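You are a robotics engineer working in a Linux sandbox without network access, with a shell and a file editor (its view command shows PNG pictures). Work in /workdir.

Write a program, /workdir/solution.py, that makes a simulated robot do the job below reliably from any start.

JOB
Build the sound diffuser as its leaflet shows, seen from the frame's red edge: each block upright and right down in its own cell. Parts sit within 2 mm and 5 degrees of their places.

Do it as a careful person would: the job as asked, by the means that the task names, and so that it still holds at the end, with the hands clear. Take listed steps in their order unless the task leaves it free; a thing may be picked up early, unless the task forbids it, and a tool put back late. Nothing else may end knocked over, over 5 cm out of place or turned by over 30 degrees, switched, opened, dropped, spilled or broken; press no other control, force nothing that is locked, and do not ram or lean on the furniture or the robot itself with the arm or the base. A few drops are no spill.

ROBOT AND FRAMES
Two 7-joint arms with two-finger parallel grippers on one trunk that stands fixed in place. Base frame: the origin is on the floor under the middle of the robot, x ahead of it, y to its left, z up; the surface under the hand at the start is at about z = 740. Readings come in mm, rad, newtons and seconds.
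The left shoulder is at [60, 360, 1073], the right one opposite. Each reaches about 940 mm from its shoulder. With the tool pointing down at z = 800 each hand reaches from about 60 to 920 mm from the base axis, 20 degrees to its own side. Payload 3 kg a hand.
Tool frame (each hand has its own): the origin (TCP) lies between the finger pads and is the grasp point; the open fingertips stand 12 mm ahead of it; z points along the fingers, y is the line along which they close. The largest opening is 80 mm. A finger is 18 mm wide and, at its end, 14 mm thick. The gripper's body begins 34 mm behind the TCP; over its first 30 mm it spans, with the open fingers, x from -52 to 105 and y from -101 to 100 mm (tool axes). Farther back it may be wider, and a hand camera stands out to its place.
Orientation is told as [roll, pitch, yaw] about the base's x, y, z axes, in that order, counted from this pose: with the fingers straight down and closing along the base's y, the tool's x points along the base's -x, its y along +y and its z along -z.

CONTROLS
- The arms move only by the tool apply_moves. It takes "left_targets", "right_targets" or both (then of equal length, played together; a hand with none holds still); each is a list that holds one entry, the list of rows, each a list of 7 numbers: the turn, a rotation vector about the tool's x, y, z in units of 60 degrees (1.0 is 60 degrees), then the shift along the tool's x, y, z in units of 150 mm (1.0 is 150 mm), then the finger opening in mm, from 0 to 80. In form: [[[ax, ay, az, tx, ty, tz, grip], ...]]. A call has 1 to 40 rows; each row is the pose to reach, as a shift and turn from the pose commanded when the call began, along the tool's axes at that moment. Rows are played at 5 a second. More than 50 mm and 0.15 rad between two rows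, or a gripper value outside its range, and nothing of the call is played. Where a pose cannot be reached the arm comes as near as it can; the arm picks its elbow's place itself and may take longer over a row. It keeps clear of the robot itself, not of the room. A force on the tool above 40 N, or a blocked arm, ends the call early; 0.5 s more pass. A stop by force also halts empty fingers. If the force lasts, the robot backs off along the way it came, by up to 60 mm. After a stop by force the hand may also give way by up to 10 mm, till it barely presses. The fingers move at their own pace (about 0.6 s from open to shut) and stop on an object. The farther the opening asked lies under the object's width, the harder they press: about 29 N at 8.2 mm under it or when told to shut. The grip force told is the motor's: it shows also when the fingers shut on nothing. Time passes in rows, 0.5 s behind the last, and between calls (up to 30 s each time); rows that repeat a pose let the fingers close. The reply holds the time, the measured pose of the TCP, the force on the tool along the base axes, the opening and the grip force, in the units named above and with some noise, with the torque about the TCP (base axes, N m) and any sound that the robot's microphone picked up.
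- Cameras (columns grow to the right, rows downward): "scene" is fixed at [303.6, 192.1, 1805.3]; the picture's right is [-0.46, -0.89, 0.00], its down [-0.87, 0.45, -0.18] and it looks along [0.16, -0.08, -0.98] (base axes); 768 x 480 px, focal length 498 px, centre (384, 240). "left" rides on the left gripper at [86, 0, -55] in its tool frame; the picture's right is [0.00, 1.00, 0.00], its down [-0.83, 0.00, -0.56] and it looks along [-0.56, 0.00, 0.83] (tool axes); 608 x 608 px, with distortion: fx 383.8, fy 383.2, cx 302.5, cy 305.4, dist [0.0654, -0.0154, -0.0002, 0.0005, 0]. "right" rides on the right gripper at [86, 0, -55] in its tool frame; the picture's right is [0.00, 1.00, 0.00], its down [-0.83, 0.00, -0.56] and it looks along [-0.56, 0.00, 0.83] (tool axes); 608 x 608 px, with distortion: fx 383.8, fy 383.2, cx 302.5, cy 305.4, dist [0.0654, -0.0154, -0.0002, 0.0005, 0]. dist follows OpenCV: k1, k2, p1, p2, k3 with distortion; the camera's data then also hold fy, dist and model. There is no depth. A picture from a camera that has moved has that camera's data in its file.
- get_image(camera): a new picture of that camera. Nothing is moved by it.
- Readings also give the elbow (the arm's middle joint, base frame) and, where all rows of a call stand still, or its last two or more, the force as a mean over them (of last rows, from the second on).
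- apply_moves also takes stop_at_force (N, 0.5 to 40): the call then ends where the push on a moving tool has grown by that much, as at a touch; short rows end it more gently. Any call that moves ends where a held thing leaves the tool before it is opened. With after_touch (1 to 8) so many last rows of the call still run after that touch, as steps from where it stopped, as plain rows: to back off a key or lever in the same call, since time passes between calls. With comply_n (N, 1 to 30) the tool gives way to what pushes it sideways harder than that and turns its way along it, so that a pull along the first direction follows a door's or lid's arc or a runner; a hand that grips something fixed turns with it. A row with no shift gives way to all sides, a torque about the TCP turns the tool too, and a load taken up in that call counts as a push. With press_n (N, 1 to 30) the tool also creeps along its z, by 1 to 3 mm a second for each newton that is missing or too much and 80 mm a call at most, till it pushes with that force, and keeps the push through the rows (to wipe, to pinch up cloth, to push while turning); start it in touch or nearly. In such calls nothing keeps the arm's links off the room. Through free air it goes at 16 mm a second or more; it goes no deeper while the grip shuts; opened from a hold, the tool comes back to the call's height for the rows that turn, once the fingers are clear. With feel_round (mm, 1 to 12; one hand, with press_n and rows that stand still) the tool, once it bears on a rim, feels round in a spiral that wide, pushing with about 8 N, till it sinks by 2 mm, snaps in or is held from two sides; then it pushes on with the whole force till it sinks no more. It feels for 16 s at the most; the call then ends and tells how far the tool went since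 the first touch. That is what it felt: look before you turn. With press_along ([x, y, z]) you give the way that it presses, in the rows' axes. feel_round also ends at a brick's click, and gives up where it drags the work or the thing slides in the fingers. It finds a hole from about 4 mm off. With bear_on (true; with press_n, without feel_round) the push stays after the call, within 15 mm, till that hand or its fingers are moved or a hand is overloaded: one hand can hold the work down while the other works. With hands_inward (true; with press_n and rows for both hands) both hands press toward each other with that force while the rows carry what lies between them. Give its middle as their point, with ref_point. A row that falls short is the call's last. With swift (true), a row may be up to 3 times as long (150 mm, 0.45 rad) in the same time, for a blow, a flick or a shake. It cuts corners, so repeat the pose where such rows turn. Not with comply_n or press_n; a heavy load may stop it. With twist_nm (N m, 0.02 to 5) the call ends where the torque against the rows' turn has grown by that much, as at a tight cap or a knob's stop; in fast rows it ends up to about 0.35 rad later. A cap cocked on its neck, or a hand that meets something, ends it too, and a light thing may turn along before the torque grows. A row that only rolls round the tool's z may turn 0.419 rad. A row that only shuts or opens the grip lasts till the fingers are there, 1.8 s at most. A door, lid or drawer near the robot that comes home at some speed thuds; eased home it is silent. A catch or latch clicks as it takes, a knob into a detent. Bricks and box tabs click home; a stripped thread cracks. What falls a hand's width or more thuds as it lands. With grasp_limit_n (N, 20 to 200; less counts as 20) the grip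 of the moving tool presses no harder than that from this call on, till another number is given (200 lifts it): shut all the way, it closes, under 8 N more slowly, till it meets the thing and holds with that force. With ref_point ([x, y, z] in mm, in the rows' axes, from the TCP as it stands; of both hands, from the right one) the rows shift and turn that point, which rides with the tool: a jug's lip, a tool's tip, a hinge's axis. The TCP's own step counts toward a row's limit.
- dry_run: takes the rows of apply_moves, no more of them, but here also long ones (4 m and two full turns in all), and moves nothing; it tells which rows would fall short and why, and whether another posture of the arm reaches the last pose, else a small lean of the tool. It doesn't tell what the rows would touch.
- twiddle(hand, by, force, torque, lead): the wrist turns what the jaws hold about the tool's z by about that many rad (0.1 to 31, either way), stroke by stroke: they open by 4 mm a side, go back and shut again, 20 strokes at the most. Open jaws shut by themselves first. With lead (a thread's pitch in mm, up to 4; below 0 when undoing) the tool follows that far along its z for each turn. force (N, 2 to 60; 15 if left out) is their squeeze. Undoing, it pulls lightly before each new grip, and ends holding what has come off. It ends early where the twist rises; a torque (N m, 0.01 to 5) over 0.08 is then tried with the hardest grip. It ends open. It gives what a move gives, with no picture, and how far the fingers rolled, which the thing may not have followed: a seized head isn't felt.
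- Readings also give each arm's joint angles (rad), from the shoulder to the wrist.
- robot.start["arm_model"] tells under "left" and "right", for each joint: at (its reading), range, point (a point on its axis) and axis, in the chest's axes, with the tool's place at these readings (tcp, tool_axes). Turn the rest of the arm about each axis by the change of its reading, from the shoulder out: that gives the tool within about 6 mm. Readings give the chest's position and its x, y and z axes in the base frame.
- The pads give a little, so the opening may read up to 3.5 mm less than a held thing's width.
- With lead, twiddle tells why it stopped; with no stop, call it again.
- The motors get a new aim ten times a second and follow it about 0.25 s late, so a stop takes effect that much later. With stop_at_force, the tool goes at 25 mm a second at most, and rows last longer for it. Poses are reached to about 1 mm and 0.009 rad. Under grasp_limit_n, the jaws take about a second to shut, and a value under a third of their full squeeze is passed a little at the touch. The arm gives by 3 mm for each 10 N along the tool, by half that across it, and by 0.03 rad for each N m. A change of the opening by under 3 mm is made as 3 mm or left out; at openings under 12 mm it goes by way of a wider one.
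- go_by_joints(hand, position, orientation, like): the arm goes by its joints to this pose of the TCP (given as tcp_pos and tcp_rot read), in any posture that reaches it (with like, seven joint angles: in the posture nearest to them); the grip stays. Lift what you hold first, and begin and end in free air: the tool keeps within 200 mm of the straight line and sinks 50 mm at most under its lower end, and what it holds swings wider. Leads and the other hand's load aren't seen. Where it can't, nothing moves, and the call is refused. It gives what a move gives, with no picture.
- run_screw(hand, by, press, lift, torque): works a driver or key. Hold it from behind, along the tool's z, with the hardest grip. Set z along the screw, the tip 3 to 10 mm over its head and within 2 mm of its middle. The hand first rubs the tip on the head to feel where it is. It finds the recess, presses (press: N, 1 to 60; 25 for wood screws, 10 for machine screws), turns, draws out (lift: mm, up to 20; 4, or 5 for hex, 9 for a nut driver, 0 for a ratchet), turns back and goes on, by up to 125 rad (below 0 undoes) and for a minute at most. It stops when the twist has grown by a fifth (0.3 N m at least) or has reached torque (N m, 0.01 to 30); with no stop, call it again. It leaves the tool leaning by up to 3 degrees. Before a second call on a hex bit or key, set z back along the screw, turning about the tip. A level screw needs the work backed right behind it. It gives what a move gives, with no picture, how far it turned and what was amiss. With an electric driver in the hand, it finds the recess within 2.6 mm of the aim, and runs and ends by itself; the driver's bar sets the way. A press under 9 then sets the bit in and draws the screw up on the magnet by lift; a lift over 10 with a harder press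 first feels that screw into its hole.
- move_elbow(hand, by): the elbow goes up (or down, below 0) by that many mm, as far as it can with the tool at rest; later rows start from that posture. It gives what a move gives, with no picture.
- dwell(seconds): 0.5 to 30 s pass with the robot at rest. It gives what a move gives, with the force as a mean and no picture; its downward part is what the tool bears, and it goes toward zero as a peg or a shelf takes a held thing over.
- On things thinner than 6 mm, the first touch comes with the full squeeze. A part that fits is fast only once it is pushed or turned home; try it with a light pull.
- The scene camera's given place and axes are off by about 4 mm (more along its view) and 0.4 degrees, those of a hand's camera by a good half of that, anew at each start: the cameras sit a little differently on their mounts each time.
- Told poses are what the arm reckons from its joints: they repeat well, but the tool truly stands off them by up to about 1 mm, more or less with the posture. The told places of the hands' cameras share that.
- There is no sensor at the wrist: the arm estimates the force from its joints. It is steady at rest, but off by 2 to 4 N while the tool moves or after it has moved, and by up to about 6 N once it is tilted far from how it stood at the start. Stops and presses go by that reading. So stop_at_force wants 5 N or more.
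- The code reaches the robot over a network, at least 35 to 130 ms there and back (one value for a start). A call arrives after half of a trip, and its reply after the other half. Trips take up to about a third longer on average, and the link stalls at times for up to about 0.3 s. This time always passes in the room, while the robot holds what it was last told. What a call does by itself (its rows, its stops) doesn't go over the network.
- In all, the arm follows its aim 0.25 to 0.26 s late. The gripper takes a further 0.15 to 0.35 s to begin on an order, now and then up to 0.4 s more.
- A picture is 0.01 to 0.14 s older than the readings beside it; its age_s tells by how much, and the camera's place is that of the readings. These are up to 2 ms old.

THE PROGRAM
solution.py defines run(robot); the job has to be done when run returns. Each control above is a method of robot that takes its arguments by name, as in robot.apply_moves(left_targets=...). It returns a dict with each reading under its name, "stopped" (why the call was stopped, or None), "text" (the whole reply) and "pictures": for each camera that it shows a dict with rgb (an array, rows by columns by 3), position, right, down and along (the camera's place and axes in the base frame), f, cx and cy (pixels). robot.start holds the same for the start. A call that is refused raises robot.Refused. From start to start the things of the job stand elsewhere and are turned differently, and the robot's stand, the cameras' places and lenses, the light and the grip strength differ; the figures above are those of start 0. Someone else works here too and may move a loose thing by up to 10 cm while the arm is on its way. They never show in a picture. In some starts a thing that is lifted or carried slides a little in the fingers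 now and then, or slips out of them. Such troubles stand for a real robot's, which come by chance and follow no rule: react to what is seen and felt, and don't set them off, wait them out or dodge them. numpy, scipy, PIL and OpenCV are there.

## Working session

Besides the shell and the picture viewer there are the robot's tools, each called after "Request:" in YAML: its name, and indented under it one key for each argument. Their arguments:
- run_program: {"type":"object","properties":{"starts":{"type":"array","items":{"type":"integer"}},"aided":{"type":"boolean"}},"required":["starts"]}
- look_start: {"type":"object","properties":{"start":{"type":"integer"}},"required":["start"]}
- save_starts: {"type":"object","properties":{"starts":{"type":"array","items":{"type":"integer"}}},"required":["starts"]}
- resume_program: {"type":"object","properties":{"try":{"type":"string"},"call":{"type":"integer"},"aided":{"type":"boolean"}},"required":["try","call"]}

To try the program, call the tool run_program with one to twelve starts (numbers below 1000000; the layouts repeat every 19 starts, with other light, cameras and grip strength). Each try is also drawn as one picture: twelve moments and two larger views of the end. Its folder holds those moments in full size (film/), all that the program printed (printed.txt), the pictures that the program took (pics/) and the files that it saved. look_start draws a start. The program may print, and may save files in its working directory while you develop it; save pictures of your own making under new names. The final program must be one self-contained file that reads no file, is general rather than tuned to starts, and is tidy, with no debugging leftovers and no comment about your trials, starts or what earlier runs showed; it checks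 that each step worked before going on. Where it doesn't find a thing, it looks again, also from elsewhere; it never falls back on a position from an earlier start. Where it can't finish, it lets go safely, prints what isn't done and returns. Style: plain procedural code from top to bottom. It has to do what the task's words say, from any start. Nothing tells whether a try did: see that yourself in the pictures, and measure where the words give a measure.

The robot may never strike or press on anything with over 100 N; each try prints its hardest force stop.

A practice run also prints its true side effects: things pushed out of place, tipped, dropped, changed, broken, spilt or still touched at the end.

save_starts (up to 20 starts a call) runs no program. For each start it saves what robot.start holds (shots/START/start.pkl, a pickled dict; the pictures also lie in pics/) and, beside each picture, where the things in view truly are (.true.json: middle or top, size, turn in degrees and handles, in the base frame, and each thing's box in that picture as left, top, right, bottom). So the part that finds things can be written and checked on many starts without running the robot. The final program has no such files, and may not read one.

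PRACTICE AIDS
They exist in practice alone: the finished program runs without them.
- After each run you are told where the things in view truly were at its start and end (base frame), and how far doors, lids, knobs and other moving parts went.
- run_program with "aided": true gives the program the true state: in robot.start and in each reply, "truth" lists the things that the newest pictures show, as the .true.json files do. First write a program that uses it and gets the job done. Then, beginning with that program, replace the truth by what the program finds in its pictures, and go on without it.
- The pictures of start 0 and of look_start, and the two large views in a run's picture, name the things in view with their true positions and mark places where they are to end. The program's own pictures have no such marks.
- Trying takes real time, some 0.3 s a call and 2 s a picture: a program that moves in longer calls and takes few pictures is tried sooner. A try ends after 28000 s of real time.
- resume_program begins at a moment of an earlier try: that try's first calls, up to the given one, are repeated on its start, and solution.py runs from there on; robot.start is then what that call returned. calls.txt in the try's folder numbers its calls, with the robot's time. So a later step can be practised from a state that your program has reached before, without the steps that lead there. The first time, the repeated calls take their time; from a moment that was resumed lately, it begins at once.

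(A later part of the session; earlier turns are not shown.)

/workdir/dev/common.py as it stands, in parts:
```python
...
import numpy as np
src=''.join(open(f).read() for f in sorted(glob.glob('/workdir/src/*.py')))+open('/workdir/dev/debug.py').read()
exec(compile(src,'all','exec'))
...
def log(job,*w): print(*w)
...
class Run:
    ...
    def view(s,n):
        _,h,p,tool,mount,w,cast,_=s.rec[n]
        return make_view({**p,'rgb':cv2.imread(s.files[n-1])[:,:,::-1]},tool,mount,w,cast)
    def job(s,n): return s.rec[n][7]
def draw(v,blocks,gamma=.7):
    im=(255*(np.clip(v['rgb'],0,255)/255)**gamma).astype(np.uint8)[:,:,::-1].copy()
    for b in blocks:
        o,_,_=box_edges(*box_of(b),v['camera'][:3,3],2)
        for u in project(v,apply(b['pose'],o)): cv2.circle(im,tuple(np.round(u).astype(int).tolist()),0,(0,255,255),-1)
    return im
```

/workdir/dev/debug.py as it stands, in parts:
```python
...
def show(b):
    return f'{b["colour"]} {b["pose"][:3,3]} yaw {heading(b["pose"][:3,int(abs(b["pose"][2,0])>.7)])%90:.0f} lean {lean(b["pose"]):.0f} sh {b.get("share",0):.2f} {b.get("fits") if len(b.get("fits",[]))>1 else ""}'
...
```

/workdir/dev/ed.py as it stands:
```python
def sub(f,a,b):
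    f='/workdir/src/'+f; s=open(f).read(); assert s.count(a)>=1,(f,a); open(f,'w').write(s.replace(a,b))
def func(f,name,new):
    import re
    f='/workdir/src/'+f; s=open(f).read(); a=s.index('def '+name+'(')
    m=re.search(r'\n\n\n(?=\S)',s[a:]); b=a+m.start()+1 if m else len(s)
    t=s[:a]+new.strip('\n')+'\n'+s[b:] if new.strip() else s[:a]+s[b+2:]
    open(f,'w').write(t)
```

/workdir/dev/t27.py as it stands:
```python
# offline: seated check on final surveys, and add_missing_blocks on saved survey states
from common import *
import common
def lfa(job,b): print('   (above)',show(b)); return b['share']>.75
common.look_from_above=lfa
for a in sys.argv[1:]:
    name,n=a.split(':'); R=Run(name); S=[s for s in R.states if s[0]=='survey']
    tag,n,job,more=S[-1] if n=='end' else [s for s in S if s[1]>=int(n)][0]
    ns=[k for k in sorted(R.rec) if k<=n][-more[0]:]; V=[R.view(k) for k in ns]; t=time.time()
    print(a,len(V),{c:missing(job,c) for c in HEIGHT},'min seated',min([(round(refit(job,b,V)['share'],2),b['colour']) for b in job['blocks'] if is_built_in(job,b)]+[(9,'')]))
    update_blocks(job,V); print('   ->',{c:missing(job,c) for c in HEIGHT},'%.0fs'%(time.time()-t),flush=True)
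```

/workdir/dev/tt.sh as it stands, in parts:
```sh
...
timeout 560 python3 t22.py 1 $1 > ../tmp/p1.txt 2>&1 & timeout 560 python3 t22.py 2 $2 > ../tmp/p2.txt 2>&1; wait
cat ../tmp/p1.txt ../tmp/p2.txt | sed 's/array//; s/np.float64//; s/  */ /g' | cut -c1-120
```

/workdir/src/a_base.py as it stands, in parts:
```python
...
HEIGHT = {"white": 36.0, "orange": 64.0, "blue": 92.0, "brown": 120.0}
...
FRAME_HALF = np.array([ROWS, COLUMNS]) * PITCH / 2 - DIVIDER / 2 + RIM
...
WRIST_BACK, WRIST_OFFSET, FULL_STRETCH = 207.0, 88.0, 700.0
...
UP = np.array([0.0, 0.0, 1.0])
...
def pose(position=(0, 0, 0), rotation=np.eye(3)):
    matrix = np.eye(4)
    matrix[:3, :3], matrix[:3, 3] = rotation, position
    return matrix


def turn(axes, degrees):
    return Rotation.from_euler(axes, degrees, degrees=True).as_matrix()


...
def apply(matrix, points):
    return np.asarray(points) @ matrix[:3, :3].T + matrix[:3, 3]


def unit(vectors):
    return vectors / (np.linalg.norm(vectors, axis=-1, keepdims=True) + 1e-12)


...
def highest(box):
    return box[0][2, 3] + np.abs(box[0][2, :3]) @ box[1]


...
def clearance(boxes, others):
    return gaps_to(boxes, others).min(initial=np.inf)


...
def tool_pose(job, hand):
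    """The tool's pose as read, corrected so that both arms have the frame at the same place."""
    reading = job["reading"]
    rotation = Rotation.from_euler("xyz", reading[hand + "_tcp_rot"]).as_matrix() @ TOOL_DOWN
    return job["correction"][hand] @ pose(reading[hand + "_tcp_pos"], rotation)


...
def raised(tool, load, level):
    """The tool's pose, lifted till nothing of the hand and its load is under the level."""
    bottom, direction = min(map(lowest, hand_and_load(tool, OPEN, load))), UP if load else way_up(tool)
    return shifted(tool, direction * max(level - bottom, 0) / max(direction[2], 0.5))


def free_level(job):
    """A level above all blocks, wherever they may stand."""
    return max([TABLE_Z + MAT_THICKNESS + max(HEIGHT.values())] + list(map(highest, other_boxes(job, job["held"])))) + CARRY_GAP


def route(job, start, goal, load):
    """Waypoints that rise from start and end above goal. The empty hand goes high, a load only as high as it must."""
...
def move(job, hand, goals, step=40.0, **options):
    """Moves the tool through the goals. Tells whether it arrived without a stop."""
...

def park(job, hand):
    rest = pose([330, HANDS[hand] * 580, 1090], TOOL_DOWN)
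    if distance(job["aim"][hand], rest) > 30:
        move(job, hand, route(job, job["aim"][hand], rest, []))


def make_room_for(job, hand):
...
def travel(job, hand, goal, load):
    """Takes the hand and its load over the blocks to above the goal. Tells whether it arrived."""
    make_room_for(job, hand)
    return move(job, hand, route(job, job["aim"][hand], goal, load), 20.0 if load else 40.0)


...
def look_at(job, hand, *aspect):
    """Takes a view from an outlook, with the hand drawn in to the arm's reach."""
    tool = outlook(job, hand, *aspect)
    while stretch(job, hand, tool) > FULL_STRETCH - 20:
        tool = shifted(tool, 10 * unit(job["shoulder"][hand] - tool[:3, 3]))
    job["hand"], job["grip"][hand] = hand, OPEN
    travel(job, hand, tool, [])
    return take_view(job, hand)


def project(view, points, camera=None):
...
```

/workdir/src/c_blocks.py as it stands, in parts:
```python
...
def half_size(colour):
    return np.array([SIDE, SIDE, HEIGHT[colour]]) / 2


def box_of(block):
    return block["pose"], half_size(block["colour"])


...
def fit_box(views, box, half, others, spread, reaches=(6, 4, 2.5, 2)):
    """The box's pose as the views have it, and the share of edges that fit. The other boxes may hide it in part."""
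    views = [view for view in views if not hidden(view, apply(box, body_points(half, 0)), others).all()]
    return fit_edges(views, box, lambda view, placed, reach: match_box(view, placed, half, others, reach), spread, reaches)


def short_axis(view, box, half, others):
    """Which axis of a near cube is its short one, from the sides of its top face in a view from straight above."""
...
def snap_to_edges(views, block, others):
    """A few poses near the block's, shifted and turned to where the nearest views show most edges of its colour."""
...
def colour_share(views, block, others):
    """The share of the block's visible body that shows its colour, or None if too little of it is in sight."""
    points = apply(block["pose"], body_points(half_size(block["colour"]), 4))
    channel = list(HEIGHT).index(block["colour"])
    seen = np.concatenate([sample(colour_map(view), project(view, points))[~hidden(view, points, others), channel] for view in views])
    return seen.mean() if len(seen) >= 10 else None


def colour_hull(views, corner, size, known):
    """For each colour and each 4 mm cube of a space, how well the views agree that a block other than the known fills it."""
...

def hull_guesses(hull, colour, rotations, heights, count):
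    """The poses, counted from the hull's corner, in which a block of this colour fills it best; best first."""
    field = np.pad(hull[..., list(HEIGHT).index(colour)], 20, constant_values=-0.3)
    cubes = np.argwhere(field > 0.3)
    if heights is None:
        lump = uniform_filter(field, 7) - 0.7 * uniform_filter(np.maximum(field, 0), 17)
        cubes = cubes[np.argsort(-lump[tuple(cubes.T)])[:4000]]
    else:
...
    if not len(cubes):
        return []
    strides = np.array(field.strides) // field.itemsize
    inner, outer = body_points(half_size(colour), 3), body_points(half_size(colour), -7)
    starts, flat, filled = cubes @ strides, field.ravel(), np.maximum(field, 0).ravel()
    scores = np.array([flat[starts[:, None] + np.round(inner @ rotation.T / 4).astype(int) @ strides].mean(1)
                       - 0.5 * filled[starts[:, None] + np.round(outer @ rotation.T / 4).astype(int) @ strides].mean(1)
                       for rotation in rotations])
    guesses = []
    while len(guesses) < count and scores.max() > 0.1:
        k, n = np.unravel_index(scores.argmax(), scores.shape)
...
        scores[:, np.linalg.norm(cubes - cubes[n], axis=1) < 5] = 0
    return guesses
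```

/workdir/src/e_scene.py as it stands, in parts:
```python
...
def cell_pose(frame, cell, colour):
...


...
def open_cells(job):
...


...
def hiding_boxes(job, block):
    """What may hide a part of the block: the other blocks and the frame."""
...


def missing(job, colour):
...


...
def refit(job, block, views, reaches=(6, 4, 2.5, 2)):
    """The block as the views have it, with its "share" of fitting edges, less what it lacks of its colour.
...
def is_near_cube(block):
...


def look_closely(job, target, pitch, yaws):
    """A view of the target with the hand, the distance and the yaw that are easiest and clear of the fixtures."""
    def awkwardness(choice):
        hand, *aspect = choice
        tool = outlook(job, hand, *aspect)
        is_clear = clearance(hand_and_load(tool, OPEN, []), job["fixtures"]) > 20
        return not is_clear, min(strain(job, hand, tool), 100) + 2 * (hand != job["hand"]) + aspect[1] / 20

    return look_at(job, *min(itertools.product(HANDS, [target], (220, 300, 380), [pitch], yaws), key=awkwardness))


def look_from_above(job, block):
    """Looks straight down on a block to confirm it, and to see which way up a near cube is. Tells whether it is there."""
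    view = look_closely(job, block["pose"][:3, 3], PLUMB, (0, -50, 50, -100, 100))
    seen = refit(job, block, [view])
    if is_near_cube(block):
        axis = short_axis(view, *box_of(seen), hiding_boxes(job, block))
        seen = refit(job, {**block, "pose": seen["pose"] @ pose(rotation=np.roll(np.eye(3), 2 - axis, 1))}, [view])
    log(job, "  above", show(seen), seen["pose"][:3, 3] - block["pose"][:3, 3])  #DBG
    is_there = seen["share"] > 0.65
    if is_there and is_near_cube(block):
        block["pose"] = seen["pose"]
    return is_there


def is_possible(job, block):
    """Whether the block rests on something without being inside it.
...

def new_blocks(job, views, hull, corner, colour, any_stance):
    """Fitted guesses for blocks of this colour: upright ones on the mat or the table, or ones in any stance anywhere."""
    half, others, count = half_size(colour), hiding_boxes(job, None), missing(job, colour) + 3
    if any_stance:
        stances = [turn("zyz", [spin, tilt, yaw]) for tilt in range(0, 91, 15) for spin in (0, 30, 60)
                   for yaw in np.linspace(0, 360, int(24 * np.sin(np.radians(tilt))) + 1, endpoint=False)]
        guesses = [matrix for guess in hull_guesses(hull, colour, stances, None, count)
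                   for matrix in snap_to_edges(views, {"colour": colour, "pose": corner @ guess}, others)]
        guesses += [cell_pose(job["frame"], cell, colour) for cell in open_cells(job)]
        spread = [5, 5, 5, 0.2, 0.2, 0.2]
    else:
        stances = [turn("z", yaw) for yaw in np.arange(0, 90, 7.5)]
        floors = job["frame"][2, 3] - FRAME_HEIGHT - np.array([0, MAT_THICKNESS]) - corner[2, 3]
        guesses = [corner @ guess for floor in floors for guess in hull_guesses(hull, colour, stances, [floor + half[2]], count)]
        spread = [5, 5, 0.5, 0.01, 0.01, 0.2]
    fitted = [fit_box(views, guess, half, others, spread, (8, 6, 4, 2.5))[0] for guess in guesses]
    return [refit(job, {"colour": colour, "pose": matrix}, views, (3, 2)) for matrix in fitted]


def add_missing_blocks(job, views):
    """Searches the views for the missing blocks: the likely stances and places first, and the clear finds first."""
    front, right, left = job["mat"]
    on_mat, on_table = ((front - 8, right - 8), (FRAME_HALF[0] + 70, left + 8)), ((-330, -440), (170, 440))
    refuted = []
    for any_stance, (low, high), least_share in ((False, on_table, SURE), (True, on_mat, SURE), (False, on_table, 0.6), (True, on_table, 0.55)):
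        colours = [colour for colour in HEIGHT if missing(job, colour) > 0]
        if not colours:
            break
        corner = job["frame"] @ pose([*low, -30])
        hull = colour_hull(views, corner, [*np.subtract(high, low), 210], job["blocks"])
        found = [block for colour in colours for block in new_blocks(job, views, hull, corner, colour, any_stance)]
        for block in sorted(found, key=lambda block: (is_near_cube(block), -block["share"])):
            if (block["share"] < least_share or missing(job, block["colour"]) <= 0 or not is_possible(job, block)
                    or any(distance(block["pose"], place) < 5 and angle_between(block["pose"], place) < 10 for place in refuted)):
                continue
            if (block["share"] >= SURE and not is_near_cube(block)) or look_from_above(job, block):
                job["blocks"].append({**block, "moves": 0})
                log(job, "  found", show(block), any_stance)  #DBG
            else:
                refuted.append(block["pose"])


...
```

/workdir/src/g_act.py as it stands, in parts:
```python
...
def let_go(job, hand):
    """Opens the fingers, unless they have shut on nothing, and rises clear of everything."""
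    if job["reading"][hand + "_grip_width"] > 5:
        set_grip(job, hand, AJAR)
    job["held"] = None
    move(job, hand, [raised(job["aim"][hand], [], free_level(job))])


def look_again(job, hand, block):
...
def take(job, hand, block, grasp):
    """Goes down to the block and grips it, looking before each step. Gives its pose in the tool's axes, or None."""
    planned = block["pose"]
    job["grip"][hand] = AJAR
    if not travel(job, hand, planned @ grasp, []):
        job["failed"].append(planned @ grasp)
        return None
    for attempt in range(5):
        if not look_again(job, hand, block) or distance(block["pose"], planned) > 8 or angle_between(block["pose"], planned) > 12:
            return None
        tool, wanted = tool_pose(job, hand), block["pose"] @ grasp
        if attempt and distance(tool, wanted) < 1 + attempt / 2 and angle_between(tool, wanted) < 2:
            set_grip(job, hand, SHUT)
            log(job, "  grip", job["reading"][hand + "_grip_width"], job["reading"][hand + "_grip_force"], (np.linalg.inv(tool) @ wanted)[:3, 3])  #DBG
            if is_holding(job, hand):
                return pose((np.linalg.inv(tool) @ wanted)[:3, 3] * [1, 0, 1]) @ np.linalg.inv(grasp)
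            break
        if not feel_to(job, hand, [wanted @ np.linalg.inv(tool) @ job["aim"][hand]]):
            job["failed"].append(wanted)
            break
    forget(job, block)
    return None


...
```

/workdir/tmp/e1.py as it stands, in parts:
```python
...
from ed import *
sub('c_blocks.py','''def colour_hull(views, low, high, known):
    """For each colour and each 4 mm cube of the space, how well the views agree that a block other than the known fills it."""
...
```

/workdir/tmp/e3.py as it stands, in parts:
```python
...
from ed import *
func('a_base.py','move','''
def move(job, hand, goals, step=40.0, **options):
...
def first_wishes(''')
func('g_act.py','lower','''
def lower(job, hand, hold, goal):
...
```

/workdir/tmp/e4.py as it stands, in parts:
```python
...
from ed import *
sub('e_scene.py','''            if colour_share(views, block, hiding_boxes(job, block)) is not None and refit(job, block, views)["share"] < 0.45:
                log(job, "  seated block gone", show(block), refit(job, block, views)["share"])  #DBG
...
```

View /workdir/runs/022_start18/film.png

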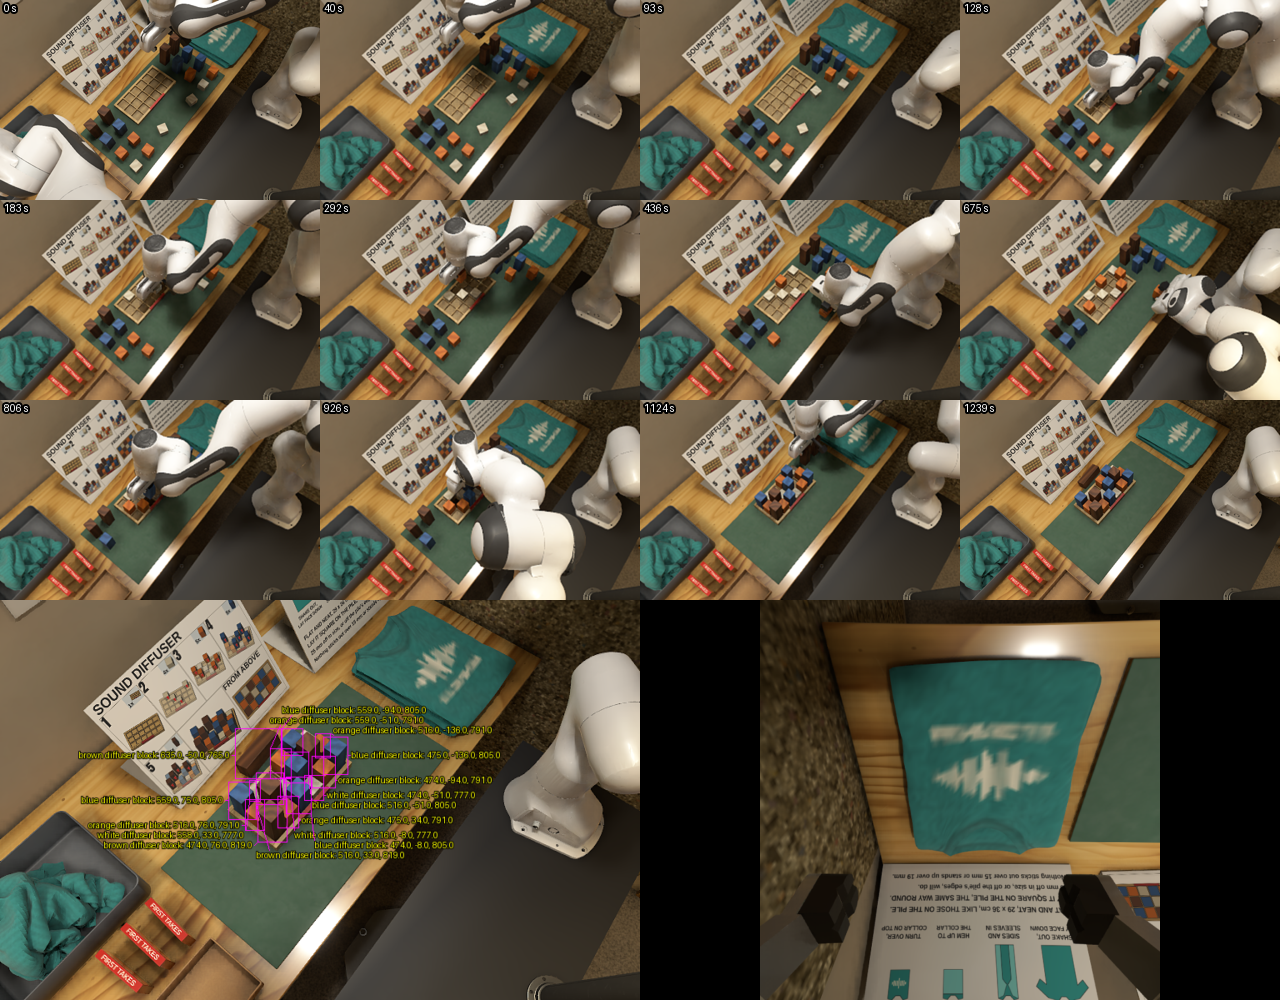

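```bash
cd /workdir; grep -n "" runs/022_start18/log.txt | sed -n '/DROP brown/,$p' | cut -c1-200 | head -14; ls runs/022_start18/film
```

```text
358:1130.2 p224 DROP brown [ 42.7   2.9 238.9]
359:1149.4 p230 move ended right stopped in row 6 (right hand): the arm was blocked; the commanded pose is n [ 78.3 127.2  -7. ] 11.3
360:1155.9 p231 move ended right stopped in row 3 (right hand): the arm was blocked (forearm on something ou [57.  94.8 -4.8] 11.12
361:1157.5 p231 move ended left stopped in row 2 (right hand): the arm was blocked (forearm on something ou [   1.  -116.3    4.3] 5.01
362:1160.4 p232 move ended right stopped in row 2 (right hand): the arm was blocked (forearm on something ou [ 56.1 100.2  -7.4] 11.25
363:1162.7 p232 move ended left stopped in row 5 (right hand): the arm was blocked (forearm on something ou [-33.2 -91.8  -1.1] 6.01
364:1162.7 p233   found brown [634.9 -50.7 765.3] yaw 5 lean 89 sh 0.93  True
365:1162.7 p233 survey 9 {'white': 0, 'orange': 0, 'blue': 0, 'brown': 0}
366:1175.5 p233 move ended left stopped in row 2 (right hand): the arm was blocked (forearm on something ou [ 127.7 -409.9  -15. ] 18.0
367:1175.5 p233 TRANSFER right brown [ 560.6 -302.6  811. ] yaw 86 lean 0 sh 0.95  grasp [ 0.  0. 49.] yaw -4 tilt 0 to (1, 1) 0
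368:1177.1 p233 move ended left stopped in row 1 (right hand): the arm was blocked (forearm on something ou [ 127.4 -409.5  -14.7] 18.0
369:1179.1 p233 move ended right stopped in row 2 (right hand): the arm was blocked (forearm on something ou [-175.8 -179.   166.3] 12.24
370:1182.7 p233 move ended left stopped in row 2 (right hand): the arm was blocked (forearm on something ou [ 126.2 -407.1  -14. ] 18.0
371:1182.7 p233 TRANSFER right brown [ 560.6 -302.6  811. ] yaw 86 lean 0 sh 0.95  grasp [ 0.  0. 49.] yaw 86 tilt 0 to (1, 1) 0
00_0s.png
01_40s.png
02_93s.png
03_128s.png
04_183s.png
05_292s.png
06_436s.png
07_675s.png
08_806s.png
09_926s.png
10_1124s.png
11_1239s.png
```

```bash
cd /workdir; awk '$2>1128 && $2<1158' runs/022_start18/calls.txt; cat > solution.py <<'EOF'
import numpy as np
def run(robot):
    r = robot.start
    for k in r:
        if k not in ("pictures","arm_model","truth"): print(k, r[k] if k!="text" else r[k][-400:])
    robot.get_image(camera="scene")
EOF
```

```text
672 1130.2 s apply_moves
673 1131.6 s apply_moves
674 1132.4 s apply_moves
675 1134.8 s apply_moves
676 1135.0 s get_image
677 1138.9 s apply_moves
678 1139.0 s get_image
679 1140.9 s apply_moves
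680 1141.0 s get_image
681 1143.7 s apply_moves
682 1143.8 s get_image
683 1145.6 s apply_moves
684 1145.8 s get_image
685 1147.5 s apply_moves
686 1147.6 s get_image
687 1149.4 s apply_moves
688 1153.0 s apply_moves
689 1153.1 s get_image
690 1155.9 s apply_moves
691 1157.5 s apply_moves
```

Request:
resume_program:
  try: "022_start18"
  call: 687
  aided: true

```text
start 18: the program ran to its end; ended at 1150 s after 1 calls; force stops 0; side effects: none; picture: runs/023_start18/film.png
truly, at the start (base frame, mm): white diffuser block middle [349.0, 57.0, 768.0], turned -118.0 degrees; white diffuser block middle [333.0, -133.0, 768.0], turned 75.0 degrees; white diffuser block middle [336.0, 242.0, 768.0], turned -93.0 degrees; white diffuser block middle [336.0, -228.0, 768.0], turned -90.0 degrees; orange diffuser block middle [336.0, 168.0, 782.0], turned -87.0 degrees; orange diffuser block middle [336.0, -302.0, 782.0], turned -94.0 degrees; orange diffuser block middle [411.0, 242.0, 782.0], turned -90.0 degrees; orange diffuser block middle [411.0, -228.0, 782.0], turned -87.0 degrees; orange diffuser block middle [411.0, 168.0, 782.0], turned -94.0 degrees; blue diffuser block middle [411.0, -302.0, 796.0], turned -90.0 degrees; blue diffuser block middle [486.0, 242.0, 796.0], turned -87.0 degrees; blue diffuser block middle [486.0, -228.0, 796.0], turned -94.0 degrees; blue diffuser block middle [486.0, 168.0, 796.0], turned -90.0 degrees; blue diffuser block middle [486.0, -302.0, 796.0], turned -87.0 degrees; brown diffuser block middle [561.0, 242.0, 810.0], turned -94.0 degrees; brown diffuser block middle [561.0, -228.0, 810.0], turned -90.0 degrees
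truly, at the end (base frame, mm): white diffuser block middle [516.0, -8.0, 777.0], turned -180.0 degrees; white diffuser block middle [474.0, -51.0, 777.0], turned 91.0 degrees; white diffuser block middle [558.0, 33.0, 777.0], turned -90.0 degrees; white diffuser block middle [558.0, -136.0, 777.0], turned -180.0 degrees; orange diffuser block middle [559.0, -51.0, 791.0], turned -89.0 degrees; orange diffuser block middle [516.0, -136.0, 791.0], turned 180.0 degrees; orange diffuser block middle [474.0, -94.0, 791.0], turned 90.0 degrees; orange diffuser block middle [475.0, 34.0, 791.0], turned -90.0 degrees; orange diffuser block middle [516.0, 76.0, 791.0], turned 0.0 degrees; blue diffuser block middle [516.0, -51.0, 805.0], turned -90.0 degrees; blue diffuser block middle [559.0, 75.0, 805.0], turned -90.0 degrees; blue diffuser block middle [559.0, -94.0, 805.0], turned -90.0 degrees; blue diffuser block middle [474.0, -8.0, 805.0], turned -90.0 degrees; blue diffuser block middle [475.0, -136.0, 805.0], turned -90.0 degrees; brown diffuser block middle [474.0, 76.0, 819.0], turned -91.0 degrees; brown diffuser block middle [635.0, -50.0, 765.0], turned 6.0 degrees
stopped stopped in row 6 (right hand): the arm was blocked; the commanded pose is now the measured one
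text .916, 1.953, 0.675]
right_elbow: [48.0, -671.1, 1172.0]
right joints allow a turn about the tool's z of: [2.094, -4.363]
the right forearm leant on something, up to 67 N
chest position: [0.0, 0.3, 1072.9]
chest axes: [[1.0, -0.0003, -0.0003], [0.0003, 1.0, -0.0003], [0.0003, 0.0003, 1.0]]
stops so far: 1
stopped in row 6 (right hand): the arm was blocked; the commanded pose is now the measured one
time 1149.4
left_tcp_pos [333.3, 580.9, 1089.8]
left_tcp_rot [-0.005, 0.002, -0.006]
left_ft_force [0.4, -2.0, 0.3]
left_moment [0.06, 0.18, -0.02]
left_grip_width 47.7
left_grip_force 0.0
left_joint angles [0.339, -0.984, -0.826, 2.569, -0.663, 1.412, -0.082]
left_elbow [-139.0, 494.2, 1295.0]
right_tcp_pos [409.4, -453.0, 1082.6]
right_tcp_rot [0.0, 0.197, 0.009]
right_ft_force [-0.1, 0.1, -1.7]
right_moment [0.02, 0.0, 0.19]
right_grip_width 79.7
right_grip_force 0.0
right_joint angles [1.306, -1.388, -1.028, 2.37, -0.916, 1.953, 0.675]
right_elbow [48.0, -671.1, 1172.0]
right joints allow a turn about the tool's z of [2.094, -4.363]
the right forearm leant on something, up to 67 N 
chest position [0.0, 0.3, 1072.9]
chest axes [[1.0, -0.0003, -0.0003], [0.0003, 1.0, -0.0003], [0.0003, 0.0003, 1.0]]
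stops so far 1
stopped in row 6 (right hand) the arm was blocked; the commanded pose is now the measured one
```

```bash
cd /workdir; ls runs/023_start18/pics | tail -3; python3 -c "
import cv2,glob,numpy as np
fs=sorted(glob.glob('runs/023_start18/pics/*scene.png'))
a=cv2.imread(fs[-1]); b=cv2.imread('runs/022_start18/film/00_0s.png'); print(a.shape,b.shape)
b=cv2.resize(b,a.shape[1::-1])
cv2.imwrite('tmp/a.png',(255*(np.vstack([a,b])/255.)**.7).astype('uint8'))"
```

```text
744_scene.json
744_scene.png
(480, 768, 3) (400, 640, 3)
```

View /workdir/tmp/a.png

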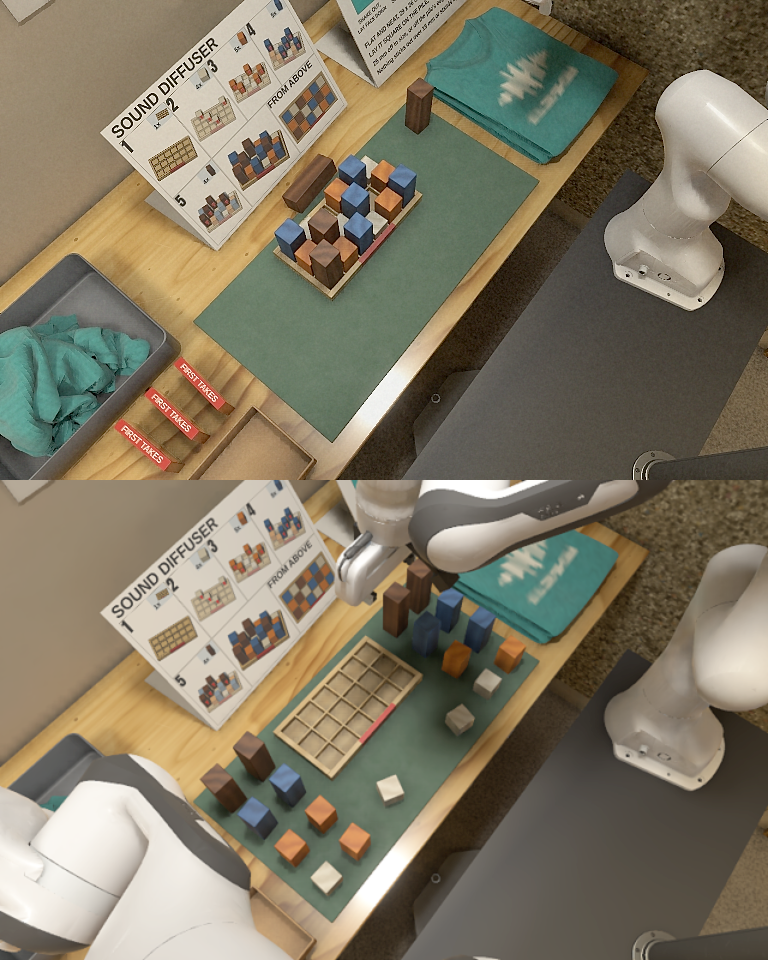

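```bash
cd /workdir; cat > solution.py <<'EOF'
import numpy as np
def run(robot):
    def say(r):
        print(r["time"], r["stopped"], *[(r[h+"_elbow"], r[h+"_tcp_pos"], r[h+"_joint angles"]) for h in ("right","left")], sep="\n  ")
    say(robot.start)
    for h in ("right","left","right"):
        r=robot.move_elbow(hand=h, by=300); say(r); print(r["text"][-150:])
EOF
```

```text
(no output)
```

Request:
resume_program:
  try: "022_start18"
  call: 687
  aided: true

```text
start 18: the program ran to its end; ended at 1155 s after 3 calls; force stops 0; side effects: none; picture: runs/024_start18/film.png
truly, at the start (base frame, mm): white diffuser block middle [349.0, 57.0, 768.0], turned -118.0 degrees; white diffuser block middle [333.0, -133.0, 768.0], turned 75.0 degrees; white diffuser block middle [336.0, 242.0, 768.0], turned -93.0 degrees; white diffuser block middle [336.0, -228.0, 768.0], turned -90.0 degrees; orange diffuser block middle [336.0, 168.0, 782.0], turned -87.0 degrees; orange diffuser block middle [336.0, -302.0, 782.0], turned -94.0 degrees; orange diffuser block middle [411.0, 242.0, 782.0], turned -90.0 degrees; orange diffuser block middle [411.0, -228.0, 782.0], turned -87.0 degrees; orange diffuser block middle [411.0, 168.0, 782.0], turned -94.0 degrees; blue diffuser block middle [411.0, -302.0, 796.0], turned -90.0 degrees; blue diffuser block middle [486.0, 242.0, 796.0], turned -87.0 degrees; blue diffuser block middle [486.0, -228.0, 796.0], turned -94.0 degrees; blue diffuser block middle [486.0, 168.0, 796.0], turned -90.0 degrees; blue diffuser block middle [486.0, -302.0, 796.0], turned -87.0 degrees; brown diffuser block middle [561.0, 242.0, 810.0], turned -94.0 degrees; brown diffuser block middle [561.0, -228.0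, 810.0], turned -90.0 degrees
truly, at the end (base frame, mm): white diffuser block middle [516.0, -8.0, 777.0], turned -180.0 degrees; white diffuser block middle [474.0, -51.0, 777.0], turned 91.0 degrees; white diffuser block middle [558.0, 33.0, 777.0], turned -90.0 degrees; white diffuser block middle [558.0, -136.0, 777.0], turned -180.0 degrees; orange diffuser block middle [559.0, -51.0, 791.0], turned -89.0 degrees; orange diffuser block middle [516.0, -136.0, 791.0], turned 180.0 degrees; orange diffuser block middle [474.0, -94.0, 791.0], turned 90.0 degrees; orange diffuser block middle [475.0, 34.0, 791.0], turned -90.0 degrees; orange diffuser block middle [516.0, 76.0, 791.0], turned 0.0 degrees; blue diffuser block middle [516.0, -51.0, 805.0], turned -90.0 degrees; blue diffuser block middle [559.0, 75.0, 805.0], turned -90.0 degrees; blue diffuser block middle [559.0, -94.0, 805.0], turned -90.0 degrees; blue diffuser block middle [474.0, -8.0, 805.0], turned -90.0 degrees; blue diffuser block middle [475.0, -136.0, 805.0], turned -90.0 degrees; brown diffuser block middle [474.0, 76.0, 819.0], turned -91.0 degrees; brown diffuser block middle [635.0, -50.0, 765.0], turned 6.0 degrees
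1149.4
  stopped in row 6 (right hand): the arm was blocked; the commanded pose is now the measured one
  ([48.0, -671.1, 1172.0], [409.4, -453.0, 1082.6], [1.306, -1.388, -1.028, 2.37, -0.916, 1.953, 0.675])
  ([-139.0, 494.2, 1295.0], [333.3, 580.9, 1089.8], [0.339, -0.984, -0.826, 2.569, -0.663, 1.412, -0.082])
1151.8
  None
  ([-17.0, -398.9, 1387.9], [408.8, -453.8, 1082.9], [0.14, -0.496, -0.339, 2.475, -0.192, 1.34, -0.091])
  ([-139.1, 494.1, 1294.1], [332.8, 581.1, 1090.0], [0.337, -0.984, -0.826, 2.569, -0.663, 1.412, -0.082])
omething, up to 13 N
chest position: [-0.2, 0.2, 1072.9]
chest axes: [[1.0, 0.0001, 0.0], [-0.0001, 1.0, -0.0001], [0.0, 0.0001, 1.0]]
stops so far: 1
1153.5
  None
  ([-17.0, -398.9, 1387.9], [409.7, -453.9, 1082.7], [0.141, -0.494, -0.34, 2.475, -0.192, 1.339, -0.089])
  ([-73.1, 339.1, 1370.0], [333.0, 580.6, 1089.9], [-0.34, -0.665, -0.304, 2.615, -0.195, 1.18, -0.511])
8.9, 1387.9]
chest position: [-0.1, -0.2, 1072.9]
chest axes: [[1.0, -0.0001, -0.0001], [0.0001, 1.0, 0.0002], [0.0001, -0.0002, 1.0]]
stops so far: 1
1154.5
  None
  ([-17.0, -398.9, 1387.9], [409.6, -453.7, 1082.7], [0.141, -0.494, -0.34, 2.473, -0.192, 1.339, -0.089])
  ([-74.0, 339.0, 1369.9], [332.8, 580.9, 1090.0], [-0.34, -0.665, -0.304, 2.615, -0.197, 1.18, -0.51])
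ached as far as the arm can: row 1
chest position: [-0.2, 0.0, 1072.9]
chest axes: [[1.0, 0.0, 0.0], [0.0, 1.0, 0.0], [0.0, 0.0, 1.0]]
stops so far: 1
```

```bash
cd /workdir; cat > tmp/e5.py <<'EOF'
import sys; sys.path.insert(0,'/workdir/dev')
from ed import *
sub('a_base.py','''def park(job, hand):''','''def lift_elbow(job, hand):
    """Brings the elbow back up if it has drifted to a side, where it might meet the room."""
    tool, shoulder = job["aim"][hand], job["shoulder"][hand]
    sideways = unit(np.cross(UP, apply(tool, [0, 0, -WRIST_BACK]) - shoulder))
    if abs((job["reading"][hand + "_elbow"] - shoulder) @ sideways) > 90:
        before = job["reading"][hand + "_elbow"]  #DBG
        job["reading"] = job["robot"].move_elbow(hand=hand, by=300)
        log(job, "  elbow", hand, before, job["reading"][hand + "_elbow"], job["reading"]["stopped"], tool_pose(job, hand)[:3, 3] - tool[:3, 3])  #DBG


def park(job, hand):''')
sub('a_base.py','''        move(job, hand, route(job, job["aim"][hand], rest, []))
''','''        move(job, hand, route(job, job["aim"][hand], rest, []))
        lift_elbow(job, hand)
''')
sub('a_base.py','''    travel(job, hand, tool, [])
    return take_view''','''    travel(job, hand, tool, [])
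    lift_elbow(job, hand)
    return take_view''')
sub('g_act.py','''    move(job, hand, [raised(job["aim"][hand], [], free_level(job))])
''','''    move(job, hand, [raised(job["aim"][hand], [], free_level(job))])
    lift_elbow(job, hand)
''')
EOF
python3 tmp/e5.py; cat > dev/t28.py <<'EOF'
# why a truth block isn't found: RUN:pic colour x y z yaw
from common import *
name,n=sys.argv[1].split(':'); R=Run(name); tag,n,job,more=[s for s in R.states if s[0]=='survey' and s[1]>=int(n)][0]
ns=[k for k in sorted(R.rec) if k<=n][-more[0]:]; V=[R.view(k) for k in ns]
c=sys.argv[2]; T=pose(list(map(float,sys.argv[3:6])),turn('z',float(sys.argv[6])))
b=refit(job,{'colour':c,'pose':T},V); print('from truth',show(b),is_possible(job,b),colour_share(V,b,hiding_boxes(job,b)), 'frame z',job['frame'][2,3])
front,right,left=job['mat']; low,high=(front-8,right-8),(FRAME_HALF[0]+70,left+8); corner=job['frame']@pose([*low,-30])
hull=colour_hull(V,corner,[*np.subtract(high,low),210],job['blocks'])
i=np.round(apply(np.linalg.inv(corner),T[:3,3])/4).astype(int); print('hull at truth',hull[i[0]-3:i[0]+4,i[1]-3:i[1]+4,i[2]-3:i[2]+4,list(HEIGHT).index(c)].mean())
stances = [turn("zyz", [spin, tilt, yaw]) for tilt in range(0, 91, 15) for spin in (0, 30, 60) for yaw in np.linspace(0, 360, int(24 * np.sin(np.radians(tilt))) + 1, endpoint=False)]
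print([ (corner@g)[:3,3].round().tolist() for g in hull_guesses(hull,c,stances,None,8)])
for x in sorted(new_blocks(job,V,hull,corner,c,True),key=lambda b:-b['share'])[:3]: print(show(x),is_possible(job,x))
ims=[]
for v in V[:9]:
    u=project(v,T[:3,3]).astype(int); im=np.pad(draw(v,[b]),((90,90),(90,90),(0,0))); u=np.clip(u,0,607); ims.append(im[u[1]:u[1]+180,u[0]:u[0]+180])
cv2.imwrite(f'/workdir/tmp/a{sys.argv[7]}.png',np.hstack(ims[:7]))
EOF
cd dev; export OMP_NUM_THREADS=1; (python3 t28.py 022_start12:80 white 686 -148 791 92 1 > ../tmp/p1.txt 2>&1;python3 t28.py 022_start17:57 white 660 28 791 70 3 >> ../tmp/p1.txt 2>&1) & python3 t28.py 022_start16:38 white 485 -47 791 18 2; wait; cat ../tmp/p1.txt; cd ..; python3 -c "
import cv2,numpy as np
cv2.imwrite('tmp/a.png',np.vstack([cv2.imread(f'tmp/a{k}.png') for k in (1,2,3)]))"
```

```text
from truth white [484.63 -46.91 790.93] yaw 15 lean 0 sh 0.88  True 0.91904205 frame z 772.9137849510586
hull at truth 0.9163062
[[622.0, 94.0, 927.0], [486.0, -50.0, 803.0], [630.0, 82.0, 911.0], [630.0, 106.0, 911.0], [626.0, 70.0, 927.0], [482.0, -50.0, 783.0], [633.0, -386.0, 891.0], [634.0, 94.0, 895.0]]
white [484.07 -46.95 791.91] yaw 14 lean 90 sh 0.69  True
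white [484.17 -46.97 791.91] yaw 15 lean 90 sh 0.66  True
white [514.77 -99.53 760.12] yaw 90 lean 6 sh 0.57  False
from truth white [ 685.64 -147.79  790.66] yaw 2 lean 0 sh 0.86  True 0.9073112 frame z 772.6521867648107
hull at truth 0.89554
[[780.0, 82.0, 819.0], [692.0, -146.0, 795.0], [784.0, 78.0, 895.0], [780.0, 30.0, 835.0], [684.0, -146.0, 815.0], [771.0, -390.0, 891.0], [780.0, -78.0, 927.0], [740.0, 66.0, 927.0]]
white [ 686.28 -147.78  791.64] yaw 2 lean 90 sh 0.58  True
white [ 685.93 -148.09  791.64] yaw 1 lean 90 sh 0.56  True
white [ 690.11 -147.99  793.85] yaw 2 lean 72 sh 0.55  True
from truth white [659.65  27.79 789.82] yaw 70 lean 0 sh 0.83  True 0.9875874 frame z 771.817595715416
hull at truth 0.9845149
[[660.0, 26.0, 794.0], [664.0, 26.0, 774.0], [780.0, 98.0, 806.0], [780.0, 138.0, 882.0], [656.0, 26.0, 814.0], [788.0, 122.0, 786.0], [780.0, 42.0, 842.0], [772.0, -390.0, 890.0]]
white [659.25  27.66 790.82] yaw 70 lean 90 sh 0.64  True
white [660.33  27.79 790.8 ] yaw 70 lean 90 sh 0.62  True
white [659.82  27.77 790.81] yaw 70 lean 90 sh 0.60  True
```

View /workdir/tmp/a.png

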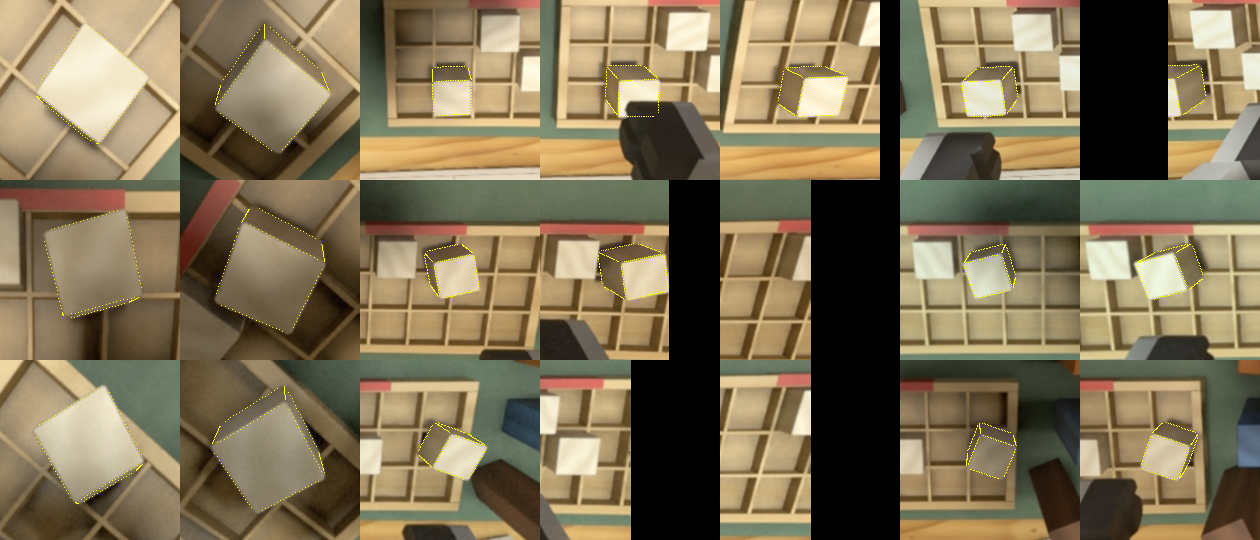

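```bash
cd /workdir; cat > tmp/e6.py <<'EOF'
import sys; sys.path.insert(0,'/workdir/dev')
from ed import *
sub('c_blocks.py','def hull_guesses(hull, colour, rotations, heights, count):','def hull_guesses(hull, colour, rotations, heights):')
sub('c_blocks.py','''    if not len(cubes):
        return []
''','')
sub('c_blocks.py','''    guesses = []
    while len(guesses) < count and scores.max() > 0.1:
        k, n = np.unravel_index(scores.argmax(), scores.shape)
        guesses.append(pose((cubes[n] - 20) * 4.0, rotations[k]))
        scores[:, np.linalg.norm(cubes - cubes[n], axis=1) < 5] = 0
    return guesses
''','''    while scores.max(initial=0) > 0.1:
        k, n = np.unravel_index(scores.argmax(), scores.shape)
        yield pose((cubes[n] - 20) * 4.0, rotations[k])
        scores[:, np.linalg.norm(cubes - cubes[n], axis=1) < 5] = 0
''')
func('e_scene.py','new_blocks','''
def new_blocks(job, views, hull, corner, colour, any_stance):
    """Fitted guesses for blocks of this colour: upright ones on the table, the mat or the frame, or ones in any stance."""
    half, others, count = half_size(colour), hiding_boxes(job, None), missing(job, colour) + 3
    if any_stance:
        stances = [turn("zyz", [spin, tilt, yaw]) for tilt in range(0, 91, 15) for spin in (0, 30, 60)
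                   for yaw in np.linspace(0, 360, int(24 * np.sin(np.radians(tilt))) + 1, endpoint=False)]
        rough = (corner @ guess for guess in hull_guesses(hull, colour, stances, None))
        borne = (guess for guess in rough if clearance([(guess, half)], job["ground"] + others) < 12)
        guesses = [matrix for guess in itertools.islice(borne, count) for matrix in snap_to_edges(views, {"colour": colour, "pose": guess}, others)]
        guesses += [cell_pose(job["frame"], cell, colour) for cell in open_cells(job)]
        spread = [5, 5, 5, 0.2, 0.2, 0.2]
    else:
        stances = [turn("z", yaw) for yaw in np.arange(0, 90, 7.5)]
        heights = [highest(floor) + half[2] - corner[2, 3] for floor in job["ground"]]
        guesses = [corner @ guess for height in heights for guess in itertools.islice(hull_guesses(hull, colour, stances, height), count)]
        spread = [5, 5, 0.5, 0.01, 0.01, 0.2]
    fitted = [{"colour": colour, "pose": fit_box(views, guess, half, others, spread, (8, 6, 4, 2.5))[0]} for guess in guesses]
    blocks = sorted((refit(job, block, views, (3, 2)) for block in fitted), key=lambda block: -block["share"])
    if any_stance and blocks and is_near_cube(blocks[0]):
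        blocks += [refit(job, rolled(block, axis), views) for block in blocks[:5] for axis in (0, 1)]
    return blocks
''')
sub('c_blocks.py','def hull_guesses(hull, colour, rotations, heights):','def hull_guesses(hull, colour, rotations, height):')
sub('c_blocks.py','if heights is None:','if height is None:')
sub('c_blocks.py','cubes = cubes[np.isin(cubes[:, 2], np.round(np.array(heights) / 4) + 20)]','cubes = cubes[cubes[:, 2] == round(height / 4) + 20]')
sub('e_scene.py','''def look_closely(''','''def rolled(block, axis):
    """The block in the same place, but with what was that axis of it as its own z."""
    return {**block, "pose": block["pose"] @ pose(rotation=np.roll(np.eye(3), 2 - axis, 1))}


def look_closely(''')
sub('e_scene.py','''        axis = short_axis(view, *box_of(seen), hiding_boxes(job, block))
        seen = refit(job, {**block, "pose": seen["pose"] @ pose(rotation=np.roll(np.eye(3), 2 - axis, 1))}, [view])
''','''        seen = refit(job, rolled(seen, short_axis(view, *box_of(seen), hiding_boxes(job, block))), [view])
''')
sub('e_scene.py','((-330, -440), (170, 440))','((-330, -460), (260, 460))')
EOF
python3 tmp/e6.py; sed -n '/ 359.8 /,/ 395.0 /p' runs/022_start18/log.txt | cut -c1-170 | head; cd dev; export OMP_NUM_THREADS=1; sed -i "s/,'min seated',min(.*$/)/" t27.py; (python3 t27.py 022_start12:80 022_start17:57 022_start16:38 022_start16:179 022_start16:187 019_start16:30 019_start16:114 > ../tmp/p1.txt 2>&1 &  python3 t27.py 019_start12:40 019_start12:88 019_start17:40 019_start18:40 018_start12:35 022_start16:1 022_start17:1 022_start18:1 > ../tmp/p2.txt 2>&1; wait); cat ../tmp/p1.txt ../tmp/p2.txt | sed "s/'//g; s/np.float64//; s/  */ /g" | grep -v "found.*lean 0 sh 0.[789]. False" | cut -c1-130
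```

```text
 359.8 p79  TRANSFER right orange [492.9  67.4 792. ] yaw 28 lean 90 sh 0.90  grasp [ 0.  0. 21.] yaw 118 tilt 90 to (array([320.3, -72.8, 770. ]), 90) 90
 364.4 p80    look orange [492.5  67.1 792. ] yaw 27 lean 90 sh 1.00  [-0.3 -0.3 -0. ]
 370.0 p81    look orange [492.6  68.5 792. ] yaw 27 lean 90 sh 0.82  [0.  1.4 0. ]
 371.2 p82    look orange [493.3  66.7 792. ] yaw 28 lean 90 sh 0.61  [ 0.7 -1.7 -0. ]
 372.4 p83    look orange [491.9  69.3 792. ] yaw 28 lean 90 sh 0.84  [-1.4  2.6 -0. ]
 373.7 p84    look orange [493.6  66.9 792. ] yaw 27 lean 90 sh 0.63  [ 1.7 -2.4  0. ]
 395.0 p90    found orange [492.5  66.9 792. ] yaw 28 lean 90 sh 0.84  True
022_start12:80 17 {white: 1, orange: 0, blue: 0, brown: 0}
 (above) white [ 685.64 -147.78 790.66] yaw 2 lean 0 sh 0.86 
 found white [ 685.64 -147.78 790.66] yaw 2 lean 0 sh 0.86 True
 -> {white: 0, orange: 0, blue: 0, brown: 0} 22s
022_start17:57 17 {white: 1, orange: 0, blue: 0, brown: 0}
 (above) white [659.64 27.79 789.82] yaw 70 lean 0 sh 0.84 
 -> {white: 0, orange: 0, blue: 0, brown: 0} 8s
022_start16:38 17 {white: 1, orange: 0, blue: 0, brown: 0}
 (above) white [484.63 -46.91 790.93] yaw 15 lean 0 sh 0.88 
 -> {white: 0, orange: 0, blue: 0, brown: 0} 8s
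022_start16:179 9 {white: 0, orange: 0, blue: 1, brown: 0}
 found blue [ 672.99 -272.78 759.9 ] yaw 41 lean 90 sh 0.98 True
 -> {white: 0, orange: 0, blue: 0, brown: 0} 21s
022_start16:187 17 {white: 0, orange: 0, blue: 1, brown: 0}
 found blue [ 673.02 -272.61 759.89] yaw 41 lean 90 sh 0.93 True
 -> {white: 0, orange: 0, blue: 0, brown: 0} 28s
019_start16:30 9 {white: 1, orange: 0, blue: 0, brown: 0}
 (above) white [481.02 -44.69 790.13] yaw 17 lean 0 sh 0.83 
 -> {white: 0, orange: 0, blue: 0, brown: 0} 4s
019_start16:114 9 {white: 0, orange: 0, blue: 1, brown: 0}
 found blue [ 427.49 -250.05 780.41] yaw 51 lean 73 sh 0.91 True
 -> {white: 0, orange: 0, blue: 0, brown: 0} 11s
019_start12:40 9 {white: 0, orange: 0, blue: 0, brown: 1}
 found brown [ 638.67 -146.94 803.92] yaw 40 lean 74 sh 0.94 True
 -> {white: 0, orange: 0, blue: 0, brown: 0} 14s
019_start12:88 9 {white: 1, orange: 0, blue: 0, brown: 0}
 (above) white [ 664.69 -194.01 790.04] yaw 72 lean 50 sh 0.97 
 found white [ 664.69 -194.01 790.04] yaw 72 lean 50 sh 0.97 True
 -> {white: 0, orange: 0, blue: 0, brown: 0} 13s
019_start17:40 9 {white: 1, orange: 0, blue: 0, brown: 0}
 (above) white [657.64 30.35 789.97] yaw 67 lean 0 sh 0.78 
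 -> {white: 0, orange: 0, blue: 0, brown: 0} 4s
019_start18:40 9 {white: 1, orange: 0, blue: 0, brown: 0}
 (above) white [ 403.93 -185.16 768.74] yaw 2 lean 0 sh 0.72 
 (above) white [ 404.17 -184.33 769.73] yaw 2 lean 90 sh 0.83 
 found white [ 404.17 -184.33 769.73] yaw 2 lean 90 sh 0.83 True
 -> {white: 0, orange: 0, blue: 0, brown: 0} 13s
018_start12:35 6 {white: 1, orange: 0, blue: 0, brown: 0}
 (above) white [706.11 -18.13 790.8 ] yaw 66 lean 58 sh 0.90 
 found white [706.11 -18.13 790.8 ] yaw 66 lean 58 sh 0.90 True
 -> {white: 0, orange: 0, blue: 0, brown: 0} 8s
022_start16:1 6 {white: 4, orange: 5, blue: 5, brown: 4}
 (above) white [ 343.27 -167.65 768.91] yaw 52 lean 0 sh 0.85 
 (above) white [ 334.85 -277.59 768.91] yaw 89 lean 0 sh 0.85 
 (above) white [318.53 10.55 768.91] yaw 89 lean 0 sh 0.80 
 (above) white [335.55 192.54 768.91] yaw 88 lean 0 sh 0.78 
 -> {white: 0, orange: 0, blue: 0, brown: 0} 6s
022_start17:1 6 {white: 4, orange: 5, blue: 5, brown: 4}
 (above) white [ 486.04 -277.73 767.82] yaw 89 lean 0 sh 0.88 
 (above) white [ 456.98 -167.84 767.82] yaw 57 lean 0 sh 0.86 
 (above) white [485.9 35.45 767.81] yaw 90 lean 0 sh 0.82 
 (above) white [485.73 192.41 767.81] yaw 88 lean 0 sh 0.81 
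 -> {white: 0, orange: 0, blue: 0, brown: 0} 6s
022_start18:1 6 {white: 4, orange: 5, blue: 5, brown: 4}
 (above) white [ 332.45 -132.75 768.99] yaw 75 lean 0 sh 0.94 
 (above) white [ 335.02 -227.74 768.99] yaw 89 lean 0 sh 0.89 
 (above) white [348.28 56.69 768.99] yaw 62 lean 0 sh 0.88 
 (above) white [335.37 241.57 768.99] yaw 88 lean 0 sh 0.79 
 -> {white: 0, orange: 0, blue: 0, brown: 0} 6s
```

```bash
cd /workdir; sed -i 's|distance(tool, wanted) < 1 + attempt / 2 and|distance(tool, wanted) < 0.7 + 0.8 * attempt and|' src/g_act.py; dev/build.sh dev/exp5.py
cat > dev/s.sh <<'EOF'
#!/bin/bash
cd /workdir; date; python3 dev/sum.py $1 | grep -v "survey \(9\|6\) {white: 0, orange: 0, blue: 0, brown: 0}" | sed 's/stopped in row \([0-9]*\) ([a-z]* hand): the held thing left the tool; the commanded.\{0,2\}/SLIP row \1 /' | cut -c5-135
EOF
chmod +x dev/s.sh
```

```text
1479 solution.py
```

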